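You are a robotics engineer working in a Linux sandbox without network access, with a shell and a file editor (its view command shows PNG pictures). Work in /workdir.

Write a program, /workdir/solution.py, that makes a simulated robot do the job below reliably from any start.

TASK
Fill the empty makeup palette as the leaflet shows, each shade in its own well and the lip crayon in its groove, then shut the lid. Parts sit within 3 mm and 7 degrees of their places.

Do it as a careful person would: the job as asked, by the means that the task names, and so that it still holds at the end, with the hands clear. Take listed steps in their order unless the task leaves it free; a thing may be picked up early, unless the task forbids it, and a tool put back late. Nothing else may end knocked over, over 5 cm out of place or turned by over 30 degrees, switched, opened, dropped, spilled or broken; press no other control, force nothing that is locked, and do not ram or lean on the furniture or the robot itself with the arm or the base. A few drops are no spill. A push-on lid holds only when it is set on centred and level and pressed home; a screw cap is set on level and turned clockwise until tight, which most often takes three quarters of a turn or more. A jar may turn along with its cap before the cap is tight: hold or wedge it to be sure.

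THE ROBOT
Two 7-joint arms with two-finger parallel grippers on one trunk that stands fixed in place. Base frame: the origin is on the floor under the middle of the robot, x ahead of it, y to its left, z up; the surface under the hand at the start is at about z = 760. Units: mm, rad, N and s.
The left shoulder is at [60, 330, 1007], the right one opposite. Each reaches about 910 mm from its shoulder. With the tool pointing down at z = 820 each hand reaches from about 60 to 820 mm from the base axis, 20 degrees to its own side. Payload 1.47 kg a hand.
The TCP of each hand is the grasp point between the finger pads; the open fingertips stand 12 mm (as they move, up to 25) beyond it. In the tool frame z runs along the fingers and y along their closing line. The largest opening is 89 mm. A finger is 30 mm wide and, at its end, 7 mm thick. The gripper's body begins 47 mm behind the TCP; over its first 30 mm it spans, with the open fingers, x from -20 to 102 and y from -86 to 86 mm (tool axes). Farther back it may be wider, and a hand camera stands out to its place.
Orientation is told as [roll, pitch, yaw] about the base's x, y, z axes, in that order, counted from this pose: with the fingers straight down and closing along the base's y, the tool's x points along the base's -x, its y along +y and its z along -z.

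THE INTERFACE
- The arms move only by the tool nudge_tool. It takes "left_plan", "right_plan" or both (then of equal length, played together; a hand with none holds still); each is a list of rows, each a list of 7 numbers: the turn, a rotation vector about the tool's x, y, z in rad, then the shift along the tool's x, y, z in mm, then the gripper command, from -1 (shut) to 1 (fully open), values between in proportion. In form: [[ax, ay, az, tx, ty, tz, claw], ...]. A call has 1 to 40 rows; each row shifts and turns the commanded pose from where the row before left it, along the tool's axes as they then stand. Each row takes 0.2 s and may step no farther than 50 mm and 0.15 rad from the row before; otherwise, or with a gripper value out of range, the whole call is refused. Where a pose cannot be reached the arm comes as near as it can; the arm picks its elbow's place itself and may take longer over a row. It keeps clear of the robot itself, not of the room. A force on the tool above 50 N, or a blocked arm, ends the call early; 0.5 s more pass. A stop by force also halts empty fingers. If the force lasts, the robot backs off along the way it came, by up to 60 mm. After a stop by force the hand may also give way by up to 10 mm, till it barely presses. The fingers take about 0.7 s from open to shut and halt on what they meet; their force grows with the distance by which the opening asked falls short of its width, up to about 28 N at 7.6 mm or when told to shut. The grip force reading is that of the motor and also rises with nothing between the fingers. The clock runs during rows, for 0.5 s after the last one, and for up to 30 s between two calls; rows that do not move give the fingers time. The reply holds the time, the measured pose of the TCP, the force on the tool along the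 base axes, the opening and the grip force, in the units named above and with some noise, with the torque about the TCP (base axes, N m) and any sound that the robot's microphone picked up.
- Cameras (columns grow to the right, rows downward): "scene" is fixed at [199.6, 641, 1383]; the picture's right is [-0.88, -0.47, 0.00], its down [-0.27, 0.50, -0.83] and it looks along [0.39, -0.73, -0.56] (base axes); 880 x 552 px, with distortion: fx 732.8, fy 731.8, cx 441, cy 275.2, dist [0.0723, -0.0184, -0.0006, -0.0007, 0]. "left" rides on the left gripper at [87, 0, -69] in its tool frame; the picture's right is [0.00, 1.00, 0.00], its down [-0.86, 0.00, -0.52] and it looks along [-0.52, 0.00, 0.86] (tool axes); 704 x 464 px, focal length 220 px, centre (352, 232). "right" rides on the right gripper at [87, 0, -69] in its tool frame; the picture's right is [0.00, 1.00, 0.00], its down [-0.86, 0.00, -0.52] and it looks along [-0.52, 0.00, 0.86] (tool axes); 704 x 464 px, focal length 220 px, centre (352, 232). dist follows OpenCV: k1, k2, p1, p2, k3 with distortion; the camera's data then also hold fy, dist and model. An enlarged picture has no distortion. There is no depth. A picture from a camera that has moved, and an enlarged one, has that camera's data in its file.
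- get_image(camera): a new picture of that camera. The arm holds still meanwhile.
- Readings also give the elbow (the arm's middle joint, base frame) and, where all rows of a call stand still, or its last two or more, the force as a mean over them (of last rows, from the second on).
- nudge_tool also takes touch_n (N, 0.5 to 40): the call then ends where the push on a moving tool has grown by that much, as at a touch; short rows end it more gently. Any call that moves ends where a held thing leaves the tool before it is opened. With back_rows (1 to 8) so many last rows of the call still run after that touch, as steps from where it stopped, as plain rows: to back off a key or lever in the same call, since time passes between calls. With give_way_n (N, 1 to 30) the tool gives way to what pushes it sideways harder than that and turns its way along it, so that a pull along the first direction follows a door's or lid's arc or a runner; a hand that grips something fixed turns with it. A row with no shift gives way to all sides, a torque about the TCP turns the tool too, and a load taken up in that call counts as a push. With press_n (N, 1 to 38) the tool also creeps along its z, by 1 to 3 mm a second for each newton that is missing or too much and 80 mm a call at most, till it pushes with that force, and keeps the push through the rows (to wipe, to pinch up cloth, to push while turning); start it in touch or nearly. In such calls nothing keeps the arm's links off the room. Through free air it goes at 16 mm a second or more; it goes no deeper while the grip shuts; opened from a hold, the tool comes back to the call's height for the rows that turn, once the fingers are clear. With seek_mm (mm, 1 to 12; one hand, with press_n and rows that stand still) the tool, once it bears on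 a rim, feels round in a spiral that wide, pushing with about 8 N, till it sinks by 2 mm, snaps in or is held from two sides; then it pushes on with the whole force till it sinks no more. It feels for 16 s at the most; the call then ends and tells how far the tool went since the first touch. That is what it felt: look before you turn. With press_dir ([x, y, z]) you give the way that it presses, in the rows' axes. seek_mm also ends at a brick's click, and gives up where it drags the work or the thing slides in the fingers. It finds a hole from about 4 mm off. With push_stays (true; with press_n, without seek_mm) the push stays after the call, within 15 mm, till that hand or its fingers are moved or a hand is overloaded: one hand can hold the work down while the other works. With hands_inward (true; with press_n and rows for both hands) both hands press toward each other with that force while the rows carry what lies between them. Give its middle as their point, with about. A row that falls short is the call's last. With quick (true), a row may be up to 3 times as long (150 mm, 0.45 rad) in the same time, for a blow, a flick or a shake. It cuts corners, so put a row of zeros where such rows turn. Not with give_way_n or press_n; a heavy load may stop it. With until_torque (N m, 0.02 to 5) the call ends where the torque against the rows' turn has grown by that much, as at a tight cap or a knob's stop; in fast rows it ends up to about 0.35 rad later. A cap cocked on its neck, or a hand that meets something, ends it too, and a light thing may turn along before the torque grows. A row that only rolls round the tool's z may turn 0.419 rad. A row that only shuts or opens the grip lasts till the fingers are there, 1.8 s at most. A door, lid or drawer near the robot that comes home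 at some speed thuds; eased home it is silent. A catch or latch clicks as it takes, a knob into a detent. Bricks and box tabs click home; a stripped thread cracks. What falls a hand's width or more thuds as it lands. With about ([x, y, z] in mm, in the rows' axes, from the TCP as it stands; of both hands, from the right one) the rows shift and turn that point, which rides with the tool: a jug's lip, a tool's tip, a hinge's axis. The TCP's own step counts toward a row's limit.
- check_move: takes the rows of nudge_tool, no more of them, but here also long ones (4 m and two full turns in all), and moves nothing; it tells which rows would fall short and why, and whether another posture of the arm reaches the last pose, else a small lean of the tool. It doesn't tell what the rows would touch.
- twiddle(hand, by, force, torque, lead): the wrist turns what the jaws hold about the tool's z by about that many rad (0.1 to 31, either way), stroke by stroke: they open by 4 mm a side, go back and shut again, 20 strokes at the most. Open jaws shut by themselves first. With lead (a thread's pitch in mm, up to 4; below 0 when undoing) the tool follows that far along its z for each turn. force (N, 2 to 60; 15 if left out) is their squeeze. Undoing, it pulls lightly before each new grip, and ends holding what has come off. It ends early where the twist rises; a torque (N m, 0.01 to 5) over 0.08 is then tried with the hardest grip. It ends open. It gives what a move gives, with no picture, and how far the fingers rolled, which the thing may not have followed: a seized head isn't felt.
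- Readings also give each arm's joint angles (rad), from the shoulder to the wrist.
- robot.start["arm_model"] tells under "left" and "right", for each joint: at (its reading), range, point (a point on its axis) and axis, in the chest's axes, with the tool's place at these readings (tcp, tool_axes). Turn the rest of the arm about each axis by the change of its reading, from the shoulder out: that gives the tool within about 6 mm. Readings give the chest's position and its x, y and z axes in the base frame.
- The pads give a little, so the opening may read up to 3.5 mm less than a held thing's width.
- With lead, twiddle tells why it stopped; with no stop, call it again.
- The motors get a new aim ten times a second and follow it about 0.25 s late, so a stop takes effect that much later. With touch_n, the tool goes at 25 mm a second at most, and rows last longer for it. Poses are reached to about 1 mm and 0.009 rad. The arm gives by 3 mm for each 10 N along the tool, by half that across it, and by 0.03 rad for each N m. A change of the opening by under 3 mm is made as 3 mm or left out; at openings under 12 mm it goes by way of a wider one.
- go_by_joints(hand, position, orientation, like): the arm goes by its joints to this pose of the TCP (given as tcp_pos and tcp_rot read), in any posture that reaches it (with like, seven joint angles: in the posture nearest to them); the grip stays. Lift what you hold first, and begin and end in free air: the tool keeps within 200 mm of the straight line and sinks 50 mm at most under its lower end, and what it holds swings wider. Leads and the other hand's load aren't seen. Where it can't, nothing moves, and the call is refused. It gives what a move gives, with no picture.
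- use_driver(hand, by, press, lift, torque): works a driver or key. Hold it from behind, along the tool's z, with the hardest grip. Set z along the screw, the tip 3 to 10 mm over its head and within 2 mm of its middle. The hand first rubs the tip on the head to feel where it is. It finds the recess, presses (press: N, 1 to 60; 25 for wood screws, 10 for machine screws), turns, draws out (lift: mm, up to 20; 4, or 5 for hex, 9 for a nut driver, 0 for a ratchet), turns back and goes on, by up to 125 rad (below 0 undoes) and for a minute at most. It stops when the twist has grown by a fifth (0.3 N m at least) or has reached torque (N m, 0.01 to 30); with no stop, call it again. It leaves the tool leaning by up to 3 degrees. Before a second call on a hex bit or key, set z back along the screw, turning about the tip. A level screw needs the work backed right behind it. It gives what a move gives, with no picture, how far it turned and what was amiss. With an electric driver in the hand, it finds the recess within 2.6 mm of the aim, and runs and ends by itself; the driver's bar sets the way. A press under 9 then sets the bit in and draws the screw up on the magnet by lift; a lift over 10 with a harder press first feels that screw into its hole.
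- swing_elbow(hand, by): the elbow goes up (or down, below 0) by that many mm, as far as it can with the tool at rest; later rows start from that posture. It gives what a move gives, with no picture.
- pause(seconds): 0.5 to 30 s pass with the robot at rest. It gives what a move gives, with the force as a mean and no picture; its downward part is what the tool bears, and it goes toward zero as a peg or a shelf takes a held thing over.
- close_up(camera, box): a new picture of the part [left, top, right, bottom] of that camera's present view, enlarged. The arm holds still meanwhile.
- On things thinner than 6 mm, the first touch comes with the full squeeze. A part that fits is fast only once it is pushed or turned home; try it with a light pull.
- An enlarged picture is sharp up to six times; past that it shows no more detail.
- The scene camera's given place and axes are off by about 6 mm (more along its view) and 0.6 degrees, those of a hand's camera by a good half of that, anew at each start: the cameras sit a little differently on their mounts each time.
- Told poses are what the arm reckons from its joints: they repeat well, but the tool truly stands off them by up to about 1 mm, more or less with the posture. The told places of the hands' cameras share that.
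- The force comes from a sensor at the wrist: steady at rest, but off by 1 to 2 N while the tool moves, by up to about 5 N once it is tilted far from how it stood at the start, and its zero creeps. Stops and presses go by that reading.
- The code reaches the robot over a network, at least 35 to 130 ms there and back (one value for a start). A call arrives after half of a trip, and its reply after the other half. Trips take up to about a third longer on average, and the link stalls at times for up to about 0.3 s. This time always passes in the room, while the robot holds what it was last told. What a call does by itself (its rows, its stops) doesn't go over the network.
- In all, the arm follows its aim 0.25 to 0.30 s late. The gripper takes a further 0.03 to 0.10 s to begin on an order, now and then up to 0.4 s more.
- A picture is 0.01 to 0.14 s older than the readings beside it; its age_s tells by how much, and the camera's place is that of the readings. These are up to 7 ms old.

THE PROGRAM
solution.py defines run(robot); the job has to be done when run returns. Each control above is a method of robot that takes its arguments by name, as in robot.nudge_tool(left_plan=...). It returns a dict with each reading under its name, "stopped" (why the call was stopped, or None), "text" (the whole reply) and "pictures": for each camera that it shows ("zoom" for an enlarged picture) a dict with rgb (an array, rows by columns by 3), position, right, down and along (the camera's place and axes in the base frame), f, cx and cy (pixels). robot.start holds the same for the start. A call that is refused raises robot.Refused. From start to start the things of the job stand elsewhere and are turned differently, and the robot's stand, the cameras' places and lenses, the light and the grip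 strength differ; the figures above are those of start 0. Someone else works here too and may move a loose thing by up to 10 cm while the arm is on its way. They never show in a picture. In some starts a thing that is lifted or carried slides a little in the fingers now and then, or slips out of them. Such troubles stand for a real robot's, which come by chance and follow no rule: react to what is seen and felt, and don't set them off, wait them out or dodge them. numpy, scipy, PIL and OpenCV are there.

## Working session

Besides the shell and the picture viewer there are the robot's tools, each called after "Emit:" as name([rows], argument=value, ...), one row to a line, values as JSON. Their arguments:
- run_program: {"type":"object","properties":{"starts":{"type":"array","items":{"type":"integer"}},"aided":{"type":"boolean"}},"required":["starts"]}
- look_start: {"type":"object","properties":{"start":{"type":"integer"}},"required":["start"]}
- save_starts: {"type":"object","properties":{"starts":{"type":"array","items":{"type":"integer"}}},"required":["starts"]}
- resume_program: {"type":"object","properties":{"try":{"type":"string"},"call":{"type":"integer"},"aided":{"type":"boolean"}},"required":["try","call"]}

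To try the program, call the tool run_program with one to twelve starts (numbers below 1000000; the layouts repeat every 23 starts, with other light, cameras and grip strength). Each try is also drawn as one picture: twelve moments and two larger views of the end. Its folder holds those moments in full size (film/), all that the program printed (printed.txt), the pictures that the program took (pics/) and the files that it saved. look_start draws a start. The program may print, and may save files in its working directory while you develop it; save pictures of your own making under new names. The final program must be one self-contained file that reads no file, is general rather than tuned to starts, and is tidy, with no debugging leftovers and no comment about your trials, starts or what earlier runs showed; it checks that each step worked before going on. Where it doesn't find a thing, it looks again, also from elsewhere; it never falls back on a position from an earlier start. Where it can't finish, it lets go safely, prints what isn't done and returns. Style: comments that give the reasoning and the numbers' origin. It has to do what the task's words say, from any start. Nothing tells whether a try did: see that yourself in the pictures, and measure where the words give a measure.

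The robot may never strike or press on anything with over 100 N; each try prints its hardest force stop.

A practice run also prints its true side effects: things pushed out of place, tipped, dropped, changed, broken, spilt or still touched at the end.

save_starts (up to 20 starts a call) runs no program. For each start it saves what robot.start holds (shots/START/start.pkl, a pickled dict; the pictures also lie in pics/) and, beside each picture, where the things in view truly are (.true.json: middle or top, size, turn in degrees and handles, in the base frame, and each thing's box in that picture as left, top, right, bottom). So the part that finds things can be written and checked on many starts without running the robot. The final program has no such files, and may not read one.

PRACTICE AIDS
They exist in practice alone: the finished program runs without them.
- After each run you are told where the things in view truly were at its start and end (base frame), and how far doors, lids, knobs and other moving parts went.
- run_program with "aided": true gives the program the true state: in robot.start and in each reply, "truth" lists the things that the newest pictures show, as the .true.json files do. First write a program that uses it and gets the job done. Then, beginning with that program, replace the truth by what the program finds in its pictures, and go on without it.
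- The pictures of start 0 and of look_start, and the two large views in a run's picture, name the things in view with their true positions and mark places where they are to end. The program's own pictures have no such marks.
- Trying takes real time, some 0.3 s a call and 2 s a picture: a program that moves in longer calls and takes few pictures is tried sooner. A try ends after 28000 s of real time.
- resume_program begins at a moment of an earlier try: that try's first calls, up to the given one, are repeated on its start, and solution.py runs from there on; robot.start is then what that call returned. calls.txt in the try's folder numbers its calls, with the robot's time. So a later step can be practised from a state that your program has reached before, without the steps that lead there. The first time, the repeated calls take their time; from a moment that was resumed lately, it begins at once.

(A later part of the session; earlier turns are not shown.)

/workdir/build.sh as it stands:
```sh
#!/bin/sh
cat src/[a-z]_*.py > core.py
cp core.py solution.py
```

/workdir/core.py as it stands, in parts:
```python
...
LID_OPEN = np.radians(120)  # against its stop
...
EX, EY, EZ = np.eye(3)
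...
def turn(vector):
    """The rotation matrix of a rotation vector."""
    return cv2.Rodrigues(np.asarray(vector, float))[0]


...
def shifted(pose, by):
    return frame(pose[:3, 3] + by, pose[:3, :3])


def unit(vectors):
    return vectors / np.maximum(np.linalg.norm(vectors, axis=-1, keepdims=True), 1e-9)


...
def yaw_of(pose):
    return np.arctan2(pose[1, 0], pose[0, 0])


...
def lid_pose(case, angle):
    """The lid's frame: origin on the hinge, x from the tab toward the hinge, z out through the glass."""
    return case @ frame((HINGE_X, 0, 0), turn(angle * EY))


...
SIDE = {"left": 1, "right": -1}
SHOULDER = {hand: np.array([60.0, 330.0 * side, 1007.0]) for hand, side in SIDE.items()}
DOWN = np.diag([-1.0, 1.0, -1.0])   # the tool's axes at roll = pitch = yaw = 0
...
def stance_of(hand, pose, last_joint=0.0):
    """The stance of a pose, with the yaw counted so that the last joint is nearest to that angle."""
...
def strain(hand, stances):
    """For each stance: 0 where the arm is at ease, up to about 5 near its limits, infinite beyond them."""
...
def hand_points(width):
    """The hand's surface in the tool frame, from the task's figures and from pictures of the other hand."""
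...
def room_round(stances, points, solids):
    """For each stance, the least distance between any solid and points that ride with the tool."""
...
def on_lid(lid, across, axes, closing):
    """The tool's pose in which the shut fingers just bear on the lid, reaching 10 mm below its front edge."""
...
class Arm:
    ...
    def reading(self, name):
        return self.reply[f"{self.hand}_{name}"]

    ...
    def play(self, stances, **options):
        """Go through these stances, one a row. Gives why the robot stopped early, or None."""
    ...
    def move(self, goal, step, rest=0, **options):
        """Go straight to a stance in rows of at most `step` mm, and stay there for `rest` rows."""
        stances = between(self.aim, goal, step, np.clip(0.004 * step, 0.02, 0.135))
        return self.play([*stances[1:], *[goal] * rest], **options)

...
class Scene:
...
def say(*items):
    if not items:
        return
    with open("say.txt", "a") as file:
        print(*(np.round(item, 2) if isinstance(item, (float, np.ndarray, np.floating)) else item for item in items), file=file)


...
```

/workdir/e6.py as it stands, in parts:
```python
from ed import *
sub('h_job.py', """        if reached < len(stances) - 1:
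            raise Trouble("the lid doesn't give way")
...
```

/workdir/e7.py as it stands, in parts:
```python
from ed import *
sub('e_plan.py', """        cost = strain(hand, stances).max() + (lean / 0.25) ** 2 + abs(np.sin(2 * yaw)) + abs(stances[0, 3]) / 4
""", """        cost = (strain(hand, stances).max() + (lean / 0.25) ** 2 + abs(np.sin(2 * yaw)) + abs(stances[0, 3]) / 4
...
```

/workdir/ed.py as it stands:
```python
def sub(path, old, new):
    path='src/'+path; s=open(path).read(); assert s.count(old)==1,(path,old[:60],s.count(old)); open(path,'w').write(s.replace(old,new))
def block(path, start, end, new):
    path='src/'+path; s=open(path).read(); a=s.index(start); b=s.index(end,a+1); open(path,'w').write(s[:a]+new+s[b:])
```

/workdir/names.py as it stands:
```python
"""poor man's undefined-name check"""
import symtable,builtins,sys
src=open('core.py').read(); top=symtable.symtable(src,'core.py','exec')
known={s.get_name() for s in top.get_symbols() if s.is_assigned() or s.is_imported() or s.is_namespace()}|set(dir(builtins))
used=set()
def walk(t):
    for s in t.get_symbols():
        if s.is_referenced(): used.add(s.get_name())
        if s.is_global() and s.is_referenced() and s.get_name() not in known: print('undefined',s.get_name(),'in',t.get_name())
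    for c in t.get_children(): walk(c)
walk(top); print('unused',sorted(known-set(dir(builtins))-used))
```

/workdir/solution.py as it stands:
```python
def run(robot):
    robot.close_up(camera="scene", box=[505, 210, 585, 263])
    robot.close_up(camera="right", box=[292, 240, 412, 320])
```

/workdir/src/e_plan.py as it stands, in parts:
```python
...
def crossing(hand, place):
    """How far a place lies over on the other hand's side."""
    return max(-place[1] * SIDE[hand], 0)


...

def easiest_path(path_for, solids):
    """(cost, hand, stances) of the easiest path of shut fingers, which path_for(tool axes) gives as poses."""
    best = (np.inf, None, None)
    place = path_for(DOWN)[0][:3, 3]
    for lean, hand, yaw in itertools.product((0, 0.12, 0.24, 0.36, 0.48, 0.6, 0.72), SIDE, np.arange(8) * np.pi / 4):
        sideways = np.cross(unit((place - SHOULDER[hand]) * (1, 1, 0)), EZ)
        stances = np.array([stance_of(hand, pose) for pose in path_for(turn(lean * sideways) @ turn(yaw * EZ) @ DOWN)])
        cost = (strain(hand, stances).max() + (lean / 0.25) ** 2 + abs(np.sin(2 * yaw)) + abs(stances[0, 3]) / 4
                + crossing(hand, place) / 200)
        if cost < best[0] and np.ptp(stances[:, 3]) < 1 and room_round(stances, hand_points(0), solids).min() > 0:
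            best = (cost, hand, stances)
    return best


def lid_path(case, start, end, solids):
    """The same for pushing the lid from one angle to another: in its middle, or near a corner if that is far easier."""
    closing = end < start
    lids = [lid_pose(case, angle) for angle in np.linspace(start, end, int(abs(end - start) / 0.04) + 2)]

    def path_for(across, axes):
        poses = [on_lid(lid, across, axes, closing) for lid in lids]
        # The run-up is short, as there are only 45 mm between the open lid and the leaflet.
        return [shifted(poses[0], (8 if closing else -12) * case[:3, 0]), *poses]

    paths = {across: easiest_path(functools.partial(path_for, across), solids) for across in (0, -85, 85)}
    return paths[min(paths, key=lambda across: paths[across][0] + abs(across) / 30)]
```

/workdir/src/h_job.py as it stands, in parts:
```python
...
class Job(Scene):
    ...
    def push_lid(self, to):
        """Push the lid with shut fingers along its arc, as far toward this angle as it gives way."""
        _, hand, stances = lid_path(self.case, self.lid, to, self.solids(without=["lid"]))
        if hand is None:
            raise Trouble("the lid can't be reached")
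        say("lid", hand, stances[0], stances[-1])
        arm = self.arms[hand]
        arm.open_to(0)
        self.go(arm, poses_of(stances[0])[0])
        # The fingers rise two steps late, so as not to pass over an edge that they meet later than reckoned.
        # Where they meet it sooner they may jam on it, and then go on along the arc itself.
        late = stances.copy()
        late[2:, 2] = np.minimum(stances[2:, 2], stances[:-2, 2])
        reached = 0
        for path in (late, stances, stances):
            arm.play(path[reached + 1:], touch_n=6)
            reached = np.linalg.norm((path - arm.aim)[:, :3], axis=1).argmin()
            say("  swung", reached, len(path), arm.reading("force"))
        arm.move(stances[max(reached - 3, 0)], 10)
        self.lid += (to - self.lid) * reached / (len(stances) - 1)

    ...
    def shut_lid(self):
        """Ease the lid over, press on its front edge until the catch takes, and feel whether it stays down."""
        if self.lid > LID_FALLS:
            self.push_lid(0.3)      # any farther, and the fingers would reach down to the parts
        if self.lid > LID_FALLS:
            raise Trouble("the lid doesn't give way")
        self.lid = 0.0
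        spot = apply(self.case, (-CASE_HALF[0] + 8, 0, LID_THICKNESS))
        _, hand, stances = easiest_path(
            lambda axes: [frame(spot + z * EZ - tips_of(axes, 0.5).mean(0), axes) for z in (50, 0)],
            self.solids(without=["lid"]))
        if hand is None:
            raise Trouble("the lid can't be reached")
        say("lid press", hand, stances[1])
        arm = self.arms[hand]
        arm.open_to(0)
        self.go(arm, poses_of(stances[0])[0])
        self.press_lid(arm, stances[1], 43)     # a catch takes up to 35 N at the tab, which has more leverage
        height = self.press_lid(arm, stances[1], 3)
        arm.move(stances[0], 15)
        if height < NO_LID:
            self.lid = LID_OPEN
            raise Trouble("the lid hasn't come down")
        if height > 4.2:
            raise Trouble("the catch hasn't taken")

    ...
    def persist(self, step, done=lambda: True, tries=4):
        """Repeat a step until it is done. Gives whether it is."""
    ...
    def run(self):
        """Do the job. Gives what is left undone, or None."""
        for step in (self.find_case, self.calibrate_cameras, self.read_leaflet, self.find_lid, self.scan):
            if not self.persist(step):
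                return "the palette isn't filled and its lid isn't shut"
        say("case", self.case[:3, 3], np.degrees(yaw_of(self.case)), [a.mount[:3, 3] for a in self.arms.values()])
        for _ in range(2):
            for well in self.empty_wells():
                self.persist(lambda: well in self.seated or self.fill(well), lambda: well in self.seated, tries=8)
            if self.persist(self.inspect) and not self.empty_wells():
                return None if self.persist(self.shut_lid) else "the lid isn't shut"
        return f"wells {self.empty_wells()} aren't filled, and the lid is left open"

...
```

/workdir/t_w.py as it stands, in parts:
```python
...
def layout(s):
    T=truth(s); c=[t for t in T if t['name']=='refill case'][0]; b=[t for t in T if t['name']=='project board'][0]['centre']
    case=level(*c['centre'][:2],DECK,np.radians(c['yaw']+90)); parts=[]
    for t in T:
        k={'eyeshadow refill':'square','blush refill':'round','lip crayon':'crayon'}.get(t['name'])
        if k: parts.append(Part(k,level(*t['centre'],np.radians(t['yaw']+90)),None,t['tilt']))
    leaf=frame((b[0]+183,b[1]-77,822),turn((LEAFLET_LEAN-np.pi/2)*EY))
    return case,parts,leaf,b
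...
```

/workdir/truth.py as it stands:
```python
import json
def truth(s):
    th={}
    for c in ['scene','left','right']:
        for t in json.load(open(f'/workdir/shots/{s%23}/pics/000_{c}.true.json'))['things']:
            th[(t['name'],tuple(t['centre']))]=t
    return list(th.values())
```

View /workdir/v/lid.png

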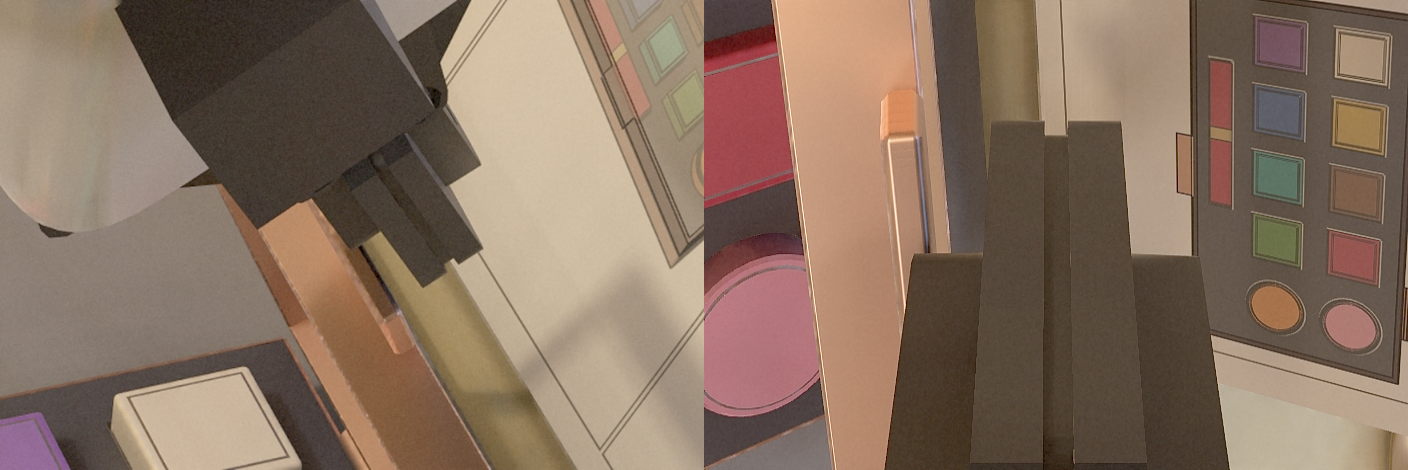

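```bash
cd /workdir && cat > t_x.py <<'EOF'
from lg import *
from t_w import layout
from multiprocessing import Pool
def job(s):
    case,parts,leaf,b=layout(s); out=[f'{s:2d} {case[:2,3]}']
    sc=Scene.__new__(Scene); sc.case=case; sc.leaflet=leaf; sc.lid=LID_OPEN; sc.seated={w:None for w in range(11)}; sc.loose=[]
    solids=sc.solids(without=['lid'])
    lids=[lid_pose(case,a) for a in np.linspace(LID_OPEN,0.3,20)]
    for across in (0,-85,85):
      def path_for(axes):
        poses=[on_lid(l,across,axes,True) for l in lids]
        return [shifted(poses[0],8*case[:3,0]),*poses]
      place=path_for(DOWN)[0][:3,3]; best=(np.inf,)
      for lean,hand,yaw in itertools.product((0,.12,.24,.36,.48,.6,.72),SIDE,(0,np.pi)):
        sideways=np.cross(unit((place-SHOULDER[hand])*(1,1,0)),EZ)
        st=np.array([stance_of(hand,p) for p in path_for(turn(lean*sideways)@turn(yaw*EZ)@DOWN)])
        cost=strain(hand,st).max()+(lean/.25)**2+abs(st[0,3])/4; room=room_round(st,hand_points(0),solids).min()
        if np.ptp(st[:,3])<1 and room>0: best=min(best,(round(float(cost),1),hand,lean,round(yaw),round(float(room),1)))
      out.append(str(best))
    return ' '.join(out)
for x in Pool(2).imap(job,range(23)): print(x)
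EOF
python3 t_x.py; grep -n close_up runs/030_start19/calls.txt | tail -6; tail -3 runs/030_start19/calls.txt; for i in 031 032 033; do tail -12 runs/${i}_start19/printed.txt | cut -c1-200; done
```

```text
 0 [637. -20.] (5.3, 'right', 0.48, 0, 2.5) (2.8, 'right', 0.36, 0, 0.6) (3.7, 'left', 0.48, 0, 2.4)
 1 [712. -55.] (0.9, 'right', 0.24, 0, 8.0) (0.9, 'left', 0.24, 0, 8.0) (0.7, 'right', 0.12, 0, 8.0)
 2 [537.  80.] (2.1, 'left', 0.36, 0, 0.6) (2.1, 'left', 0.36, 0, 0.6) (2.8, 'left', 0.36, 0, 0.7)
 3 [637.  30.] (4.6, 'left', 0.48, 0, 2.5) (3.7, 'right', 0.48, 0, 2.4) (2.6, 'left', 0.36, 0, 0.6)
 4 [714. -75.] (0.9, 'right', 0.24, 0, 8.0) (1.0, 'left', 0.24, 0, 8.0) (1.0, 'right', 0.12, 0, 8.0)
 5 [537. -70.] (2.1, 'left', 0.36, 0, 0.7) (2.6, 'right', 0.36, 0, 0.7) (2.1, 'left', 0.36, 0, 0.6)
 6 [ 637. -120.] (3.4, 'right', 0.36, 0, 1.0) (2.9, 'right', 0.36, 3, 0.7) (3.7, 'right', 0.48, 0, 2.2)
 7 [537.  30.] (2.1, 'left', 0.36, 0, 1.0) (2.1, 'left', 0.36, 0, 0.4) (2.1, 'left', 0.36, 0, 0.5)
 8 [ 637. -120.] (3.4, 'right', 0.36, 0, 1.0) (2.9, 'right', 0.36, 3, 0.7) (3.7, 'right', 0.48, 0, 2.2)
 9 [637.  80.] (3.7, 'left', 0.48, 0, 2.8) (5.1, 'right', 0.48, 0, 2.0) (2.9, 'left', 0.36, 3, 0.8)
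10 [587.  30.] (2.1, 'left', 0.36, 0, 1.1) (2.1, 'right', 0.36, 0, 0.8) (2.3, 'left', 0.36, 0, 0.6)
11 [637. -70.] (3.7, 'right', 0.48, 0, 2.8) (2.9, 'right', 0.36, 3, 0.8) (4.4, 'left', 0.48, 0, 2.1)
12 [687. -70.] (8.2, 'right', 0.6, 0, 5.0) (6.1, 'right', 0.48, 3, 2.6) (9.6, 'left', 0.72, 3, 6.5)
13 [679. -63.] (7.1, 'right', 0.6, 0, 5.2) (5.3, 'right', 0.48, 3, 1.3) (8.0, 'left', 0.6, 0, 5.8)
14 [637.  80.] (3.7, 'left', 0.48, 0, 2.8) (5.1, 'right', 0.48, 0, 2.0) (2.9, 'left', 0.36, 3, 0.8)
15 [587. -20.] (2.1, 'right', 0.36, 0, 1.0) (2.1, 'right', 0.36, 0, 0.5) (2.1, 'left', 0.36, 0, 0.3)
16 [587.  30.] (2.1, 'left', 0.36, 0, 1.1) (2.1, 'right', 0.36, 0, 0.8) (2.3, 'left', 0.36, 0, 0.6)
17 [635. -68.] (3.7, 'right', 0.48, 0, 2.8) (2.9, 'right', 0.36, 0, 0.8) (4.1, 'left', 0.48, 0, 2.1)
18 [ 608. -108.] (0.0, 'right', 0, 0, 8.0) (0.0, 'left', 0, 0, 8.0) (0.8, 'right', 0, 0, 8.0)
19 [587. -70.] (2.1, 'right', 0.36, 0, 0.7) (2.8, 'right', 0.36, 0, 0.7) (2.1, 'left', 0.36, 0, 0.7)
20 [637. -20.] (5.3, 'right', 0.48, 0, 2.5) (2.8, 'right', 0.36, 0, 0.6) (3.7, 'left', 0.48, 0, 2.4)
21 [587.  30.] (2.1, 'left', 0.36, 0, 1.1) (2.1, 'right', 0.36, 0, 0.8) (2.3, 'left', 0.36, 0, 0.6)
22 [587. -20.] (2.1, 'right', 0.36, 0, 1.0) (2.1, 'right', 0.36, 0, 0.5) (2.1, 'left', 0.36, 0, 0.3)
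356:356 545.8 s close_up
362:362 552.6 s close_up
365:365 559.0 s close_up
383:383 607.0 s close_up
385:385 609.2 s close_up
403:403 650.3 s close_up
414 671.9 s nudge_tool
415 673.3 s nudge_tool
416 676.8 s nudge_tool
start [-0.44  1.02  1.32  0.    0.01 -0.  ] [0.351, 0.85, 0.01, 1.016, -0.007, 1.033, -1.215] [299.0, -242.1, 1160.9]
[120.0]
3 [-0.65  0.53  1.11  0.    0.   -0.  ] [0.5, -0.8, 0.7] [0.36, 0.759, 0.012, 1.154, -0.01, 0.986, -1.204] None [119.0]
6 [ 0.17  0.66  1.72  0.    0.   -0.  ] [1.3, -0.8, 1.9] [0.367, 0.689, 0.014, 1.244, -0.014, 0.963, -1.194] None [112.3]
9 [-0.01  0.68  2.    0.    0.   -0.  ] [1.0, -1.3, 3.3] [0.374, 0.623, 0.016, 1.337, -0.017, 0.937, -1.182] None [105.3]
12 [-0.6   0.59  3.03  0.01  0.   -0.  ] [0.7, -1.8, 3.9] [0.382, 0.557, 0.017, 1.428, -0.023, 0.911, -1.169] None [98.1]
15 [-0.26  0.51  3.87  0.    0.   -0.01] [0.3, -1.4, 4.9] [0.389, 0.496, 0.021, 1.517, -0.026, 0.885, -1.155] None [91.1]
18 [-0.31  0.52  4.64  0.    0.   -0.01] [-0.3, -1.7, 6.5] [0.398, 0.44, 0.023, 1.6, -0.033, 0.857, -1.141] None [84.0]
21 [-1.19  0.04  0.74  0.    0.    0.  ] [-0.4, -1.8, 1.5] [0.403, 0.393, 0.028, 1.686, -0.035, 0.824, -1.127] None [75.5]
24 [-1.    0.56  1.55  0.    0.   -0.  ] [-1.1, -0.9, 1.8] [0.412, 0.347, 0.031, 1.763, -0.038, 0.789, -1.112] None [68.8]
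27 [-0.46  0.38  2.09  0.    0.01 -0.  ] [-1.7, -1.1, 4.3] [0.419, 0.309, 0.035, 1.834, -0.044, 0.756, -1.096] None [61.8]
30 [-1.4   0.71  2.19  0.    0.    0.  ] [-2.6, -1.3, 3.6] [0.428, 0.276, 0.038, 1.906, -0.049, 0.721, -1.079] None [54.2]
722 -70 tips x 717.5 731.6 z 893.1 [-0.6, -0.8, 0.1]
740 -70 tips x 729.7 743.8 z 896.3 [-0.2, -0.8, 0.7]
728 -70 tips x 721.5 735.6 z 895.6 [-0.1, -0.6, 0.6]
714 -70 tips x 710.6 724.6 z 892.0 [-0.1, -0.7, 0.9]
722 -10 tips x 714.3 728.4 z 892.5 [0.3, -0.8, 0.8]
734 -10 tips x 714.9 729.0 z 892.6 [0.0, -0.5, 1.1]
[553.9, -70.0, 880.3] [-0.3, -0.6, 0.0] 0.0
```

```bash
cd /workdir && cat > e8.py <<'EOF'
from ed import *
block('h_job.py', """        # The fingers rise two steps late""", """        arm.move(stances[max(reached - 3, 0)], 10)
""", """        arm.play(stances[1:], touch_n=6)    # the lid takes about 2 N
        reached = np.linalg.norm((stances - arm.aim)[:, :3], axis=1).argmin()
        say("  swung", reached, len(stances), arm.reading("force"))
""")
block('e_plan.py', """def easiest_path(path_for, solids):
""", """def lid_path""", '''def easiest_path(case, path_for, solids):
    """(cost, hand, stances) of the easiest path of shut fingers, which path_for(tool axes) gives as poses."""
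    best = (np.inf, None, None)
    place = path_for(DOWN)[0][:3, 3]
    for lean, hand, yaw in itertools.product((0, 0.12, 0.24, 0.36, 0.48, 0.6, 0.72), SIDE, np.arange(8) * np.pi / 4):
        sideways = np.cross(unit((place - SHOULDER[hand]) * (1, 1, 0)), EZ)
        axes = turn(lean * sideways) @ turn((yaw_of(case) + yaw) * EZ) @ DOWN
        stances = np.array([stance_of(hand, pose) for pose in path_for(axes)])
        # The fingers go edge first: their broad sides have a step, under which the lid's edge would catch.
        awkward = 10 * abs(np.sin(yaw)) + (lean / 0.25) ** 2 + abs(stances[0, 3]) / 4 + crossing(hand, place) / 200
        cost = strain(hand, stances).max() + awkward
        if cost < best[0] and np.ptp(stances[:, 3]) < 1 and room_round(stances, hand_points(0), solids).min() > 0:
            best = (cost, hand, stances)
    return best


''')
sub('e_plan.py', "easiest_path(functools.partial(path_for, across), solids)", "easiest_path(case, functools.partial(path_for, across), solids)")
sub('h_job.py', """        _, hand, stances = easiest_path(
            lambda axes:""", """        _, hand, stances = easiest_path(
            self.case, lambda axes:""")
sub('h_job.py', "self.persist(self.shut_lid) else", "self.persist(self.shut_lid, tries=6) else")
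EOF
python3 e8.py && ./build.sh && python3 names.py && python3 mk_resume.py 037_start58 middle
```

```text
unused []
runs/037_start58 ['427', '429', '432']
```

Emit:
resume_program(try="runs/037_start58", call=432)

```text
start 58: the program ran to its end; ended at 705 s after 22 calls; force stops 0; side effects: none; picture: runs/047_start58/film.png
truly, at the start (base frame, mm): refill case middle [687.0, -70.0, 773.0], turned -90.0 degrees; eyeshadow refill middle [664.0, -257.0, 773.0], turned 127.0 degrees; eyeshadow refill middle [718.0, 145.0, 773.0], turned -127.0 degrees; eyeshadow refill middle [514.0, -163.0, 772.0], turned 35.0 degrees; eyeshadow refill middle [738.0, 221.0, 769.0], turned -55.0 degrees; eyeshadow refill middle [512.0, -222.0, 772.0], turned 16.0 degrees; eyeshadow refill middle [553.0, 36.0, 773.0], turned 55.0 degrees; eyeshadow refill middle [627.0, 149.0, 773.0], turned -118.0 degrees; eyeshadow refill middle [562.0, -295.0, 773.0], turned 147.0 degrees; blush refill middle [677.0, 203.0, 772.0], turned -5.0 degrees; blush refill middle [628.0, -360.0, 767.0], turned 5.0 degrees; lip crayon middle [578.0, -113.0, 773.0], turned 107.0 degrees; project board middle [652.0, -70.0, 765.0], turned -90.0 degrees; bangle middle [725.0, 367.0, 765.0], turned -58.0 degrees
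truly, at the end (base frame, mm): refill case middle [687.0, -71.0, 773.0], turned -90.0 degrees; eyeshadow refill middle [722.0, 17.0, 781.0], turned 90.0 degrees; eyeshadow refill middle [723.0, -25.0, 781.0], turned -90.0 degrees; eyeshadow refill middle [722.0, -67.0, 781.0], turned 180.0 degrees; eyeshadow refill middle [722.0, -108.0, 781.0], turned 90.0 degrees; eyeshadow refill middle [676.0, 17.0, 781.0], turned 90.0 degrees; eyeshadow refill middle [676.0, -24.0, 781.0], turned 90.0 degrees; eyeshadow refill middle [677.0, -66.0, 781.0], turned -90.0 degrees; eyeshadow refill middle [677.0, -109.0, 781.0], turned 180.0 degrees; blush refill middle [722.0, -156.0, 781.0], turned -6.0 degrees; blush refill middle [676.0, -156.0, 781.0], turned 5.0 degrees; lip crayon middle [641.0, -46.0, 781.0], turned 90.0 degrees; bangle middle [725.0, 367.0, 765.0], turned -58.0 degrees
truly, parts that move: refill case lid turns from 0 (shut) to 120 (open) degrees: 120 at the start, -0 to 120 on the way, -0 at the end; mirror light knob turns from 0 (shut) to 120 (open) degrees: 0 at the start, 0 to 0 on the way, 0 at the end
True
lid right [848.19 -74.47 916.54  -0.     0.18  -0.57] [653.06 -74.01 853.    -0.     0.18  -0.57]
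  swung 46 47 [-0.1, 0.2, 0.2]
lid press right [631.18 -70.77 816.26  -0.     0.    -0.  ]
  press 7.24 [0.3, 0.4, 0.9] False
  press 6.74 [-0.9, -0.3, 2.9] False
  press 5.84 [-2.1, -0.9, 5.4] False
  press 5.34 [-2.9, -1.3, 7.2] False
  press 3.64 [-3.2, -1.5, 7.3] False
    heard: click 695.0
  press 1.44 [-3.7, -1.6, 7.4] True
  press 1.54 [0.0, 0.3, 0.7] False
  press 1.54 [-1.0, -0.2, 3.3] False
```

```bash
cd /workdir && python3 mk_resume.py 037_start58 corner
```

```text
runs/037_start58 ['427', '429', '432']
```

Emit:
resume_program(try="runs/037_start58", call=432)

```text
start 58: the program ran to its end; ended at 712 s after 22 calls; force stops 0; side effects: none; picture: runs/048_start58/film.png
truly, at the start (base frame, mm): refill case middle [687.0, -70.0, 773.0], turned -90.0 degrees; eyeshadow refill middle [664.0, -257.0, 773.0], turned 127.0 degrees; eyeshadow refill middle [718.0, 145.0, 773.0], turned -127.0 degrees; eyeshadow refill middle [514.0, -163.0, 772.0], turned 35.0 degrees; eyeshadow refill middle [738.0, 221.0, 769.0], turned -55.0 degrees; eyeshadow refill middle [512.0, -222.0, 772.0], turned 16.0 degrees; eyeshadow refill middle [553.0, 36.0, 773.0], turned 55.0 degrees; eyeshadow refill middle [627.0, 149.0, 773.0], turned -118.0 degrees; eyeshadow refill middle [562.0, -295.0, 773.0], turned 147.0 degrees; blush refill middle [677.0, 203.0, 772.0], turned -5.0 degrees; blush refill middle [628.0, -360.0, 767.0], turned 5.0 degrees; lip crayon middle [578.0, -113.0, 773.0], turned 107.0 degrees; project board middle [652.0, -70.0, 765.0], turned -90.0 degrees; bangle middle [725.0, 367.0, 765.0], turned -58.0 degrees
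truly, at the end (base frame, mm): refill case middle [687.0, -71.0, 773.0], turned -90.0 degrees; eyeshadow refill middle [722.0, 17.0, 781.0], turned 90.0 degrees; eyeshadow refill middle [723.0, -25.0, 781.0], turned -90.0 degrees; eyeshadow refill middle [722.0, -67.0, 781.0], turned 180.0 degrees; eyeshadow refill middle [722.0, -108.0, 781.0], turned 90.0 degrees; eyeshadow refill middle [676.0, 17.0, 781.0], turned 90.0 degrees; eyeshadow refill middle [676.0, -24.0, 781.0], turned 90.0 degrees; eyeshadow refill middle [677.0, -66.0, 781.0], turned -90.0 degrees; eyeshadow refill middle [677.0, -109.0, 781.0], turned 180.0 degrees; blush refill middle [722.0, -156.0, 781.0], turned -6.0 degrees; blush refill middle [676.0, -156.0, 781.0], turned 5.0 degrees; lip crayon middle [641.0, -46.0, 781.0], turned 90.0 degrees; bangle middle [725.0, 367.0, 765.0], turned -58.0 degrees
truly, parts that move: refill case lid turns from 0 (shut) to 120 (open) degrees: 120 at the start, -0 to 120 on the way, -0 at the end; mirror light knob turns from 0 (shut) to 120 (open) degrees: 0 at the start, 0 to 0 on the way, 0 at the end
True
lid right [ 844.37 -157.86  905.79   -3.14    0.1    -0.47] [ 667.38 -157.45  849.09   -3.14    0.1    -0.47]
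  swung 46 47 [-0.1, 0.2, 0.1]
lid press right [631.18 -70.77 816.26  -0.     0.    -0.  ]
  press 7.14 [0.3, 0.1, 1.3] False
  press 6.74 [-0.8, -0.4, 3.0] False
  press 5.84 [-1.9, -0.9, 5.3] False
  press 5.44 [-3.1, -1.5, 7.4] False
  press 3.34 [-3.0, -1.4, 6.9] False
    heard: click 701.8
  press 1.34 [-3.5, -1.7, 7.9] True
  press 1.64 [-0.1, 0.1, 0.7] False
  press 1.54 [-1.0, -0.3, 3.3] False
```

```bash
cd /workdir && python3 mk_resume.py 037_start58 nolid
```

```text
runs/037_start58 ['427', '429', '432']
```

Emit:
resume_program(try="runs/037_start58", call=432)

```text
start 58: the program ran to its end; ended at 724 s after 34 calls; force stops 0; side effects: none; picture: runs/049_start58/film.png
truly, at the start (base frame, mm): refill case middle [687.0, -70.0, 773.0], turned -90.0 degrees; eyeshadow refill middle [664.0, -257.0, 773.0], turned 127.0 degrees; eyeshadow refill middle [718.0, 145.0, 773.0], turned -127.0 degrees; eyeshadow refill middle [514.0, -163.0, 772.0], turned 35.0 degrees; eyeshadow refill middle [738.0, 221.0, 769.0], turned -55.0 degrees; eyeshadow refill middle [512.0, -222.0, 772.0], turned 16.0 degrees; eyeshadow refill middle [553.0, 36.0, 773.0], turned 55.0 degrees; eyeshadow refill middle [627.0, 149.0, 773.0], turned -118.0 degrees; eyeshadow refill middle [562.0, -295.0, 773.0], turned 147.0 degrees; blush refill middle [677.0, 203.0, 772.0], turned -5.0 degrees; blush refill middle [628.0, -360.0, 767.0], turned 5.0 degrees; lip crayon middle [578.0, -113.0, 773.0], turned 107.0 degrees; project board middle [652.0, -70.0, 765.0], turned -90.0 degrees; bangle middle [725.0, 367.0, 765.0], turned -58.0 degrees
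truly, at the end (base frame, mm): refill case middle [687.0, -71.0, 773.0], turned -90.0 degrees; eyeshadow refill middle [722.0, 17.0, 781.0], turned 90.0 degrees; eyeshadow refill middle [723.0, -25.0, 781.0], turned -90.0 degrees; eyeshadow refill middle [722.0, -67.0, 781.0], turned 180.0 degrees; eyeshadow refill middle [722.0, -108.0, 781.0], turned 90.0 degrees; eyeshadow refill middle [676.0, 17.0, 781.0], turned 90.0 degrees; eyeshadow refill middle [676.0, -24.0, 781.0], turned 90.0 degrees; eyeshadow refill middle [677.0, -66.0, 781.0], turned -90.0 degrees; eyeshadow refill middle [677.0, -109.0, 781.0], turned 180.0 degrees; blush refill middle [722.0, -156.0, 781.0], turned -6.0 degrees; blush refill middle [676.0, -156.0, 781.0], turned 5.0 degrees; lip crayon middle [641.0, -46.0, 781.0], turned 90.0 degrees; bangle middle [725.0, 367.0, 765.0], turned -58.0 degrees
truly, parts that move: refill case lid turns from 0 (shut) to 120 (open) degrees: 120 at the start, -0 to 120 on the way, -0 at the end; mirror light knob turns from 0 (shut) to 120 (open) degrees: 0 at the start, 0 to 0 on the way, 0 at the end; mirror head turns from 0 (shut) to 180 (open) degrees: 0 at the start, 0 to 0 on the way, 0 at the end
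True
lid press right [631.18 -70.77 816.26  -0.     0.    -0.  ]
  press -0.36 [0.1, 0.2, 0.2] False
  press -2.36 [0.0, 0.3, 0.1] False
  press -0.56 [0.1, 0.1, 0.0] False
  press -2.66 [0.1, 0.2, 0.3] False
TROUBLE the lid hasn't come down
  lid seen 119.63 0.9
lid right [847.7  -74.52 917.07  -0.     0.18  -0.57] [653.32 -74.22 853.    -0.     0.18  -0.57]
  swung 46 47 [0.0, 0.1, 0.1]
lid press right [631.44 -71.01 816.26  -0.     0.    -0.  ]
  press 7.24 [0.1, 0.2, 1.5] False
  press 6.84 [-0.8, -0.2, 3.1] False
  press 6.24 [-1.9, -0.8, 5.2] False
  press 5.24 [-2.9, -1.4, 7.4] False
  press 3.64 [-2.9, -1.3, 7.0] False
    heard: click 713.4
  press 1.74 [-3.0, -1.3, 7.1] True
  press 1.44 [-0.3, 0.1, 0.4] False
  press 1.34 [-1.3, -0.5, 3.3] False
```

```bash
cd /workdir && ./build.sh && python3 names.py; wc -l src/*.py; cat final.sh; cat st.sh
```

```text
unused []
  129 src/a_head.py
  258 src/b_fit.py
  302 src/c_find.py
   60 src/d_leaflet.py
  359 src/e_plan.py
  125 src/f_arm.py
  238 src/g_scene.py
  411 src/h_job.py
   85 src/z_dev.py
 1967 total
#!/bin/sh
# the program without its logging
cat src/[a-y]_*.py | grep -v '^ *say(' > final.py
#!/bin/sh
# summary of the say logs of a run
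for d in runs/$1*; do echo "== $d stirs $(grep -c stir $d/say.txt) seats $(grep -c '  seat' $d/say.txt) spots $(grep -c '  down' $d/say.txt) $(grep '  touch\|  press' $d/say.txt | awk '{printf "%s ", ($1=="press") ? "p"$5 : $2}')"; grep "TROUBLE\|no case\|hidden\|not there\|wrong\|short\|thud" $d/say.txt | cut -c1-90 | sort | uniq -c; done
```

```bash
cd /workdir && cat src/a_head.py src/b_fit.py
```

```text
"""Fill the makeup palette as its leaflet shows, then shut the lid.

The hand cameras do all the seeing. Each thing is found by fitting its known outline to a picture;
the palette doubles as the target that calibrates the cameras' mounts. A part is measured again in
the fingers, in the same picture as its well, so that the errors of arm and camera cancel where the
fit is tight. Every move is first checked against a box model of the hand and the room.

Units are mm, rad and N. A pose is a 4 x 4 matrix, in the base frame unless said otherwise.
"""
import collections
import functools
import itertools

import cv2
import numpy as np
from scipy.optimize import least_squares, linear_sum_assignment
from scipy.sparse.csgraph import dijkstra
from scipy.spatial.transform import Rotation

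# ---------------------------------------------------------------------------------------------
# The things, as measured in enlarged pictures
# ---------------------------------------------------------------------------------------------

TABLE = 760.0               # given with the task
BOARD = TABLE + 6           # the palette and most parts lie on a 6 mm board
DECK = BOARD + 14           # the palette's dark top

# The palette's frame: origin in the middle of the deck, x toward the hinge, z up.
CASE_HALF = (64.0, 116.0)
WELL_DEPTH = 6.0
PLAY = 0.6                  # between a part and each wall of its well
HINGE_X = 66.0
LID_LENGTH = 130.0          # from the hinge to the front edge
LID_THICKNESS = 12.0
RAIL = 3.0                  # width of the frame round the lid's glass
TAB_LENGTH = 12.0           # the tab stands out from the middle of the front edge
TAB_HALF = 18.0
LID_OPEN = np.radians(120)  # against its stop
LID_UPRIGHT = np.radians(85)    # here its weight is right over the hinge
LID_FALLS = np.radians(55)      # lower down, the hinge's friction doesn't hold it

# Half sizes of the parts. A part's frame has its origin in the middle and z up; the crayon lies along y.
HALF = {"square": (15.0, 15.0, 7.0), "round": (18.0, 18.0, 7.0), "crayon": (7.0, 47.5, 7.0)}
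FILLET = 1.1                # radius of the parts' rounded edges
LINE = {"square": 12.6, "round": 15.8}      # from a pan's axis to the silver line on its top
LINE_Z = 7.25               # that line is a wire which stands a little proud
BAND = 4.1                  # half the width of the gold band round the crayon's middle

# Kind and middle of each well, in the order of the leaflet's steps: hinge row, front row, blushes, crayon.
COLUMNS = (88.0, 46.0, 4.0, -38.0)
WELLS = ([("square", 35.0, y) for y in COLUMNS] + [("square", -11.0, y) for y in COLUMNS]
         + [("round", 35.0, -85.0), ("round", -11.0, -85.0), ("crayon", -46.0, 25.0)])
CRAYON_WELL = 10

# The leaflet leans back on its stand. Its frame is that of its drawing "from above", laid like the palette's.
LEAFLET_LEAN = np.radians(31.5)
DRAWING_SCALE = 0.393
DRAWING_Z = TABLE + 62
LEAFLET_BOX = ((-75, -62, -25), (240, 366, 0))


# ---------------------------------------------------------------------------------------------
# Poses
# ---------------------------------------------------------------------------------------------

EX, EY, EZ = np.eye(3)


def frame(position=(0, 0, 0), axes=np.eye(3)):
    pose = np.eye(4)
    pose[:3, :3], pose[:3, 3] = axes, position
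    return pose


def turn(vector):
    """The rotation matrix of a rotation vector."""
    return cv2.Rodrigues(np.asarray(vector, float))[0]


def turn_vector(axes):
    return Rotation.from_matrix(axes).as_rotvec()


def level(x, y, z, yaw=0.0):
    return frame((x, y, z), turn(yaw * EZ))


def inverse(pose):
    return frame(-pose[:3, 3] @ pose[:3, :3], pose[:3, :3].T)


def apply(pose, points):
    return np.asarray(points, float) @ pose[:3, :3].T + pose[:3, 3]


def shifted(pose, by):
    return frame(pose[:3, 3] + by, pose[:3, :3])


def unit(vectors):
    return vectors / np.maximum(np.linalg.norm(vectors, axis=-1, keepdims=True), 1e-9)


def wrap(angle, period=2 * np.pi):
    return (angle + period / 2) % period - period / 2


def yaw_of(pose):
    return np.arctan2(pose[1, 0], pose[0, 0])


def tilt_of(pose):
    return np.arccos(np.clip(pose[2, 2], -1, 1))


def gap(a, b):
    """The level distance between two poses."""
    return np.linalg.norm(a[:2, 3] - b[:2, 3])


def seat_of(case, well):
    """The pose of a part that sits in this well."""
    kind, x, y = WELLS[well]
    return case @ frame((x, y, HALF[kind][2] - WELL_DEPTH))


def lid_pose(case, angle):
    """The lid's frame: origin on the hinge, x from the tab toward the hinge, z out through the glass."""
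    return case @ frame((HINGE_X, 0, 0), turn(angle * EY))


# ---------------------------------------------------------------------------------------------
# Pictures, and fitting outlines to them
# ---------------------------------------------------------------------------------------------

class View:
    """A hand camera's picture. `mount` is the camera's true pose in the frame of its told one."""

    def __init__(self, picture, mount):
        axes = np.column_stack([picture[name] for name in ("right", "down", "along")])
        self.told = frame(picture["position"], Rotation.from_matrix(axes).as_matrix())
        self.pose = self.told @ mount
        self.f = picture["f"]
        self.centre = np.array([picture["cx"], picture["cy"]]) - 0.5
        self.rgb = np.asarray(picture["rgb"], np.float32)
        # In logarithms an edge is about as strong in the shade as in the sun; the 25 grey levels
        # keep the grain of dark places down.
        self.log = cv2.GaussianBlur(np.log(self.rgb + 25), (0, 0), 0.7)

    @property
    def eye(self):
        return self.pose[:3, 3]

    def project(self, points):
        local = (points - self.eye) @ self.pose[:3, :3]
        return local[..., :2] / np.maximum(local[..., 2:], 1.0) * self.f + self.centre

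    def scale(self, points):
        """Pixels per mm at these points."""
        return self.f / np.maximum((points - self.eye) @ self.pose[:3, 2], 1.0)

    def on_plane(self, pixels, plane):
        """Where these pixels' rays meet the xy plane of a pose, in that pose's x and y."""
        camera = inverse(plane) @ self.pose
        rays = np.c_[(pixels - self.centre) / self.f, np.ones(len(pixels))] @ camera[:3, :3].T
        return camera[:2, 3] - rays[:, :2] * camera[2, 3] / rays[:, 2:]

    def flattened(self, plane, half, step):
        """The picture as it lies on the xy plane of a pose: rows go with x, columns with y."""
        x, y = (np.arange(-h, h + step / 2, step) for h in half)
        points = apply(plane, np.stack([*np.meshgrid(x, y, indexing="ij"), np.zeros((len(x), len(y)))], -1))
        blur = 0.4 * step * self.scale(plane[:3, 3])
        image = cv2.GaussianBlur(self.log, (0, 0), min(blur, 4.0)) if blur > 0.7 else self.log
        return sample(image, self.project(points)), points


def sample(image, pixels):
    """The image at a 2-D array of pixel places; NaN outside it."""
    return cv2.remap(image, pixels.astype(np.float32), None, cv2.INTER_LINEAR,
                     borderMode=cv2.BORDER_CONSTANT, borderValue=(np.nan,) * 3)


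# What an outline's point looks like: a step of any colour, one from dark to light, the end of something
# red, or a thin line.
LOOKS = STEP, RISE, RED_END, THIN_LINE = range(4)
FAINTEST = np.array([0.05, 0.07, 0.09, 0.035])  # of each, in log colour: about three times the grain


def redness(log):
    """High for pure reds, and about zero or less for wood, gold, orange and purple."""
    red, green, blue = np.moveaxis(log, -1, 0)
    return red - np.maximum(green, blue) - np.maximum(green - blue, 0)


def strength(look, before, at, after):
    """How much three colours in a row have this look."""
    step = np.linalg.norm(after - before, axis=-1)
    if look == STEP:
        return step
    if look == RISE:
        return (after - before).mean(-1)
    if look == RED_END:
        return redness(before) - redness(after)
    return np.linalg.norm(at - (before + after) / 2, axis=-1) - step / 2


def ring(kind, half, count, share=0.8):
    """Points round a circle or a rectangle (sparing its corners) at z = 0, with their outward normals."""
    if kind == "round":
        angles = np.arange(count) * 2 * np.pi / count
        out = np.c_[np.cos(angles), np.sin(angles), np.zeros(count)]
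        return out * half[0], out
    points, out = [], []
    for axis, side in itertools.product((0, 1), (-1, 1)):
        normal, along = np.eye(3)[axis] * side, np.eye(3)[1 - axis]
        for t in np.linspace(-share, share, max(4, round(count / 2 * half[1 - axis] / (half[0] + half[1])))):
            points.append(normal * half[axis] + along * t * half[1 - axis])
            out.append(normal)
    return np.array(points), np.array(out)


def silhouette(points, tangents, face_a, face_b, eye, look=STEP):
    """Of points on a rounded edge between two faces, those that bound the body as seen from `eye`."""
    sight = eye - points
    across = unit(np.cross(tangents, sight))
    across *= np.sign((across * (face_a + face_b)).sum(1))[:, None]
    seen = ((sight * face_a).sum(1) > 0) != ((sight * face_b).sum(1) > 0)
    return (points + FILLET * across)[seen], tangents[seen], across[seen], look


# An outline is a function of the eye's place in the thing's frame. It gives groups of
# (points, tangents, directions across the edge, look).

def pan_outline(kind):
    half = np.array(HALF[kind]) - FILLET
    line, line_out = ring(kind, (LINE[kind],) * 2, 64, 0.85)
    rim, out = ring(kind, half, 48)
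    along, up = np.cross(EZ, out), np.tile(EZ, (len(rim), 1))
    corners = np.array([(x, y, z) for x in (-1, 1) for y in (-1, 1) for z in np.linspace(-0.7, 0.7, 5)])

    def outline(eye):
        # Seen from low down, the far side of the line runs into the pan's edge.
        apart = (unit(eye - line) * line_out).sum(1) > -0.72
        groups = [(line[apart] + LINE_Z * EZ, np.cross(EZ, line_out[apart]), line_out[apart], THIN_LINE),
                  silhouette(rim + half[2] * EZ, along, out, up, eye),
                  silhouette(rim - half[2] * EZ, along, out, -up, eye)]
        if kind == "square":
            groups.append(silhouette(corners * half, up[:len(corners)], corners * EX, corners * EY, eye))
        return groups
    return outline


def crayon_outline(eye):
    radius, half_length, _ = HALF["crayon"]
    toward = unit(eye * (1, 0, 1))
    sideways = np.cross(EY, toward)
    grazing = radius / np.linalg.norm(eye * (1, 0, 1))
    spine = np.outer(np.outer((-1, 1), np.linspace(BAND + 2, half_length - 4, 14)), EY)
    angles = np.arange(40) * np.pi / 20
    angles = angles[np.abs(np.sin(angles)) < 0.8]
    around = np.outer(np.cos(angles), toward) + np.outer(np.sin(angles), sideways)
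    near = around[around @ toward > 0]
    groups = []
    for side in (-1, 1):
        # The lacquer mirrors the table where it is seen at a grazing angle: on the last 0.25 mm of
        # each flank, and on an end's face, whose far edge then is a step of any colour.
        out = np.tile(grazing * toward + side * np.sqrt(1 - grazing ** 2) * sideways, (len(spine), 1))
        groups.append((spine + (radius - 0.25) * out, np.tile(EY, (len(spine), 1)), out, RED_END))
        endways = np.tile(side * EY, (len(around), 1))
        facing = unit(eye - side * half_length * EY) @ endways[0]
        if not 0 < facing < 0.2:
            rim = around * (radius - FILLET) + (half_length - FILLET) * endways
            groups.append(silhouette(rim, np.cross(EY, around), around, endways, eye, STEP if facing > 0 else RED_END))
        groups.append((near * radius + side * BAND * EY, np.cross(EY, near), -endways[:len(near)], RED_END))
    return groups


def case_outline(filled=()):
    """The deck's free edges, the rims of the empty wells' light floors, and the seated pans."""
    rings = [ring(kind, np.add(HALF[kind], 0 if well in filled else PLAY), 96 if kind == "crayon" else 40, 0.75)
             for well, (kind, _, _) in enumerate(WELLS)]
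    points = np.vstack([rim + (x, y, 0) for (rim, _), (_, x, y) in zip(rings, WELLS)])
    inward = -np.vstack([out for _, out in rings])
    wells = np.concatenate([np.full(len(rim), well) for well, (rim, _) in enumerate(rings)])
    empty = ~np.isin(wells, list(filled))
    pan = ~empty & (wells != CRAYON_WELL) & (np.arange(len(wells)) % 2 == 0)    # they have play, so count for less
    along = np.cross(EZ, inward)
    tops = points + FILLET * inward + (2 * HALF["square"][2] - WELL_DEPTH - FILLET) * EZ
    edge, out = ring("square", np.subtract(CASE_HALF, 0.3), 120, 0.95)   # inside the thin copper shell
    edge, out = edge[out[:, 0] < 0.5], out[out[:, 0] < 0.5]

    def outline(eye):
        # Where a well's dark wall faces the eye, the light floor begins at the wall's foot.
        # Seen at a grazing angle the wall shines, and is left out.
        facing = (unit(eye - points) * inward).sum(1)
        rim = points - np.outer(facing > 0, (WELL_DEPTH - 0.5) * EZ)
        plain = empty & ((facing < 0) | (facing > 0.2))
        foot = pan & (facing < -0.1)
        return [(edge, np.cross(EZ, out), out, RISE),
                (rim[plain], along[plain], inward[plain], RISE),
                (points[foot], along[foot], inward[foot], STEP),
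                silhouette(tops[pan], along[pan], -inward[pan], np.tile(EZ, (pan.sum(), 1)), eye)]
    return outline


OUTLINES = {"square": pan_outline("square"), "round": pan_outline("round"), "crayon": crayon_outline}


class Matches:
    """Where the points of an outline show in a picture, searched up to `reach` mm across the edge."""

    def __init__(self, view, outline, pose, reach, hiding=()):
        groups = outline(apply(inverse(pose), view.eye))
        seen = in_sight(apply(pose, np.vstack([group[0] for group in groups])), view.eye, hiding)
        self.points, self.tangents, across = (np.vstack([group[i] for group in groups])[seen] for i in range(3))
        self.look = np.concatenate([np.full(len(group[0]), group[3]) for group in groups])[seen]
        self.view = view
        world = apply(pose, self.points)
        pixels, self.scale = view.project(world), view.scale(world)
        along = unit(view.project(apply(pose, self.points + self.tangents)) - pixels)
        self.normals = along[:, ::-1] * (1, -1)
        outward = view.project(apply(pose, self.points + across)) - pixels
        self.normals *= np.where((outward * self.normals).sum(1) < 0, -1, 1)[:, None]

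        shares = np.linspace(-1, 1, 41)
        offsets = np.outer(np.maximum(reach * self.scale, 2.0), shares)
        # Neighbours are compared just outside the 0.8 mm line, or across an edge's blur.
        span = np.where(self.look == THIN_LINE, np.maximum(0.8 * self.scale, 2.0), 1.3)[:, None]

        def colours(at):
            places = pixels[:, None] + at[..., None] * self.normals[:, None]
            return np.mean([sample(view.log, places + t * along[:, None]) for t in (-1.5, 0, 1.5)], axis=0)

        profile = colours(offsets - span), colours(offsets), colours(offsets + span)
        response = np.choose(self.look[:, None], [strength(look, *profile) for look in LOOKS])
        self.in_view = ~np.isnan(response).any(1)
        response = np.nan_to_num(response)
        peak = np.zeros_like(response, bool)
        peak[:, 1:-1] = (response[:, 1:-1] >= response[:, :-2]) & (response[:, 1:-1] > response[:, 2:])
        peak &= response > FAINTEST[self.look][:, None]
        # A near peak wins over a far one unless that is much stronger.
        best = (peak * np.sqrt(np.abs(response)) * (1 - 0.5 * shares ** 2)).argmax(1)
        self.found = peak.any(1) & self.in_view
        self.pixels = pixels + offsets[np.arange(len(best)), best][:, None] * self.normals

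    def errors(self, pose):
        """How far each point lies from its match, in mm."""
        off = self.view.project(apply(pose, self.points)) - self.pixels
        return (off * self.normals).sum(1) / self.scale

    def hits(self, pose, within=0.4):
        """Which points lie on their matches."""
        return self.found & (np.abs(self.errors(pose)) < np.maximum(within, 0.9 / self.scale))

    def share(self, pose, look):
        """The share of the points of this look that lie on their matches; a few hits don't count."""
        return self.hits(pose)[self.look == look].sum() / max((self.look == look).sum(), 16)


def moved(pose, change):
    """The pose after a shift and a turn, both in its own axes."""
    return pose @ frame(change[:3], turn(change[3:]))


def solve(errors, pose, prior, spread, noise):
    """Robust Gauss-Newton on a pose. `spread` is how far each of its six numbers may be from `prior`."""
    probes = np.diag([1e-2] * 3 + [1e-4] * 3)
    for _ in range(4):
        error = errors(pose)
        slope = np.column_stack([(errors(moved(pose, probe)) - error) / probe.sum() for probe in probes])
        # Neighbouring points share their errors, so each counts as no better than 0.5 mm.
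        weight = 1 / (1 + (error / noise) ** 2) / max(noise, 0.5) ** 2
        off = inverse(prior) @ pose
        off = np.r_[off[:3, 3], cv2.Rodrigues(off[:3, :3].copy())[0].ravel()]
        firmness = 1 / np.square(spread)
        pose = moved(pose, -np.linalg.solve(slope.T * weight @ slope + np.diag(firmness),
                                            slope.T @ (weight * error) + firmness * off))
    return pose


def fit(view, outline, pose, spread, reaches, prior=None, hiding=()):
    """Fit an outline to a picture with ever narrower searches. Gives the pose and the last matches."""
    prior = pose if prior is None else prior
    for reach in reaches:
        matches = Matches(view, outline, pose, reach, hiding)
        pose = solve(lambda p: matches.errors(p)[matches.found], pose, prior, spread, reach / 4)
    return pose, matches
```

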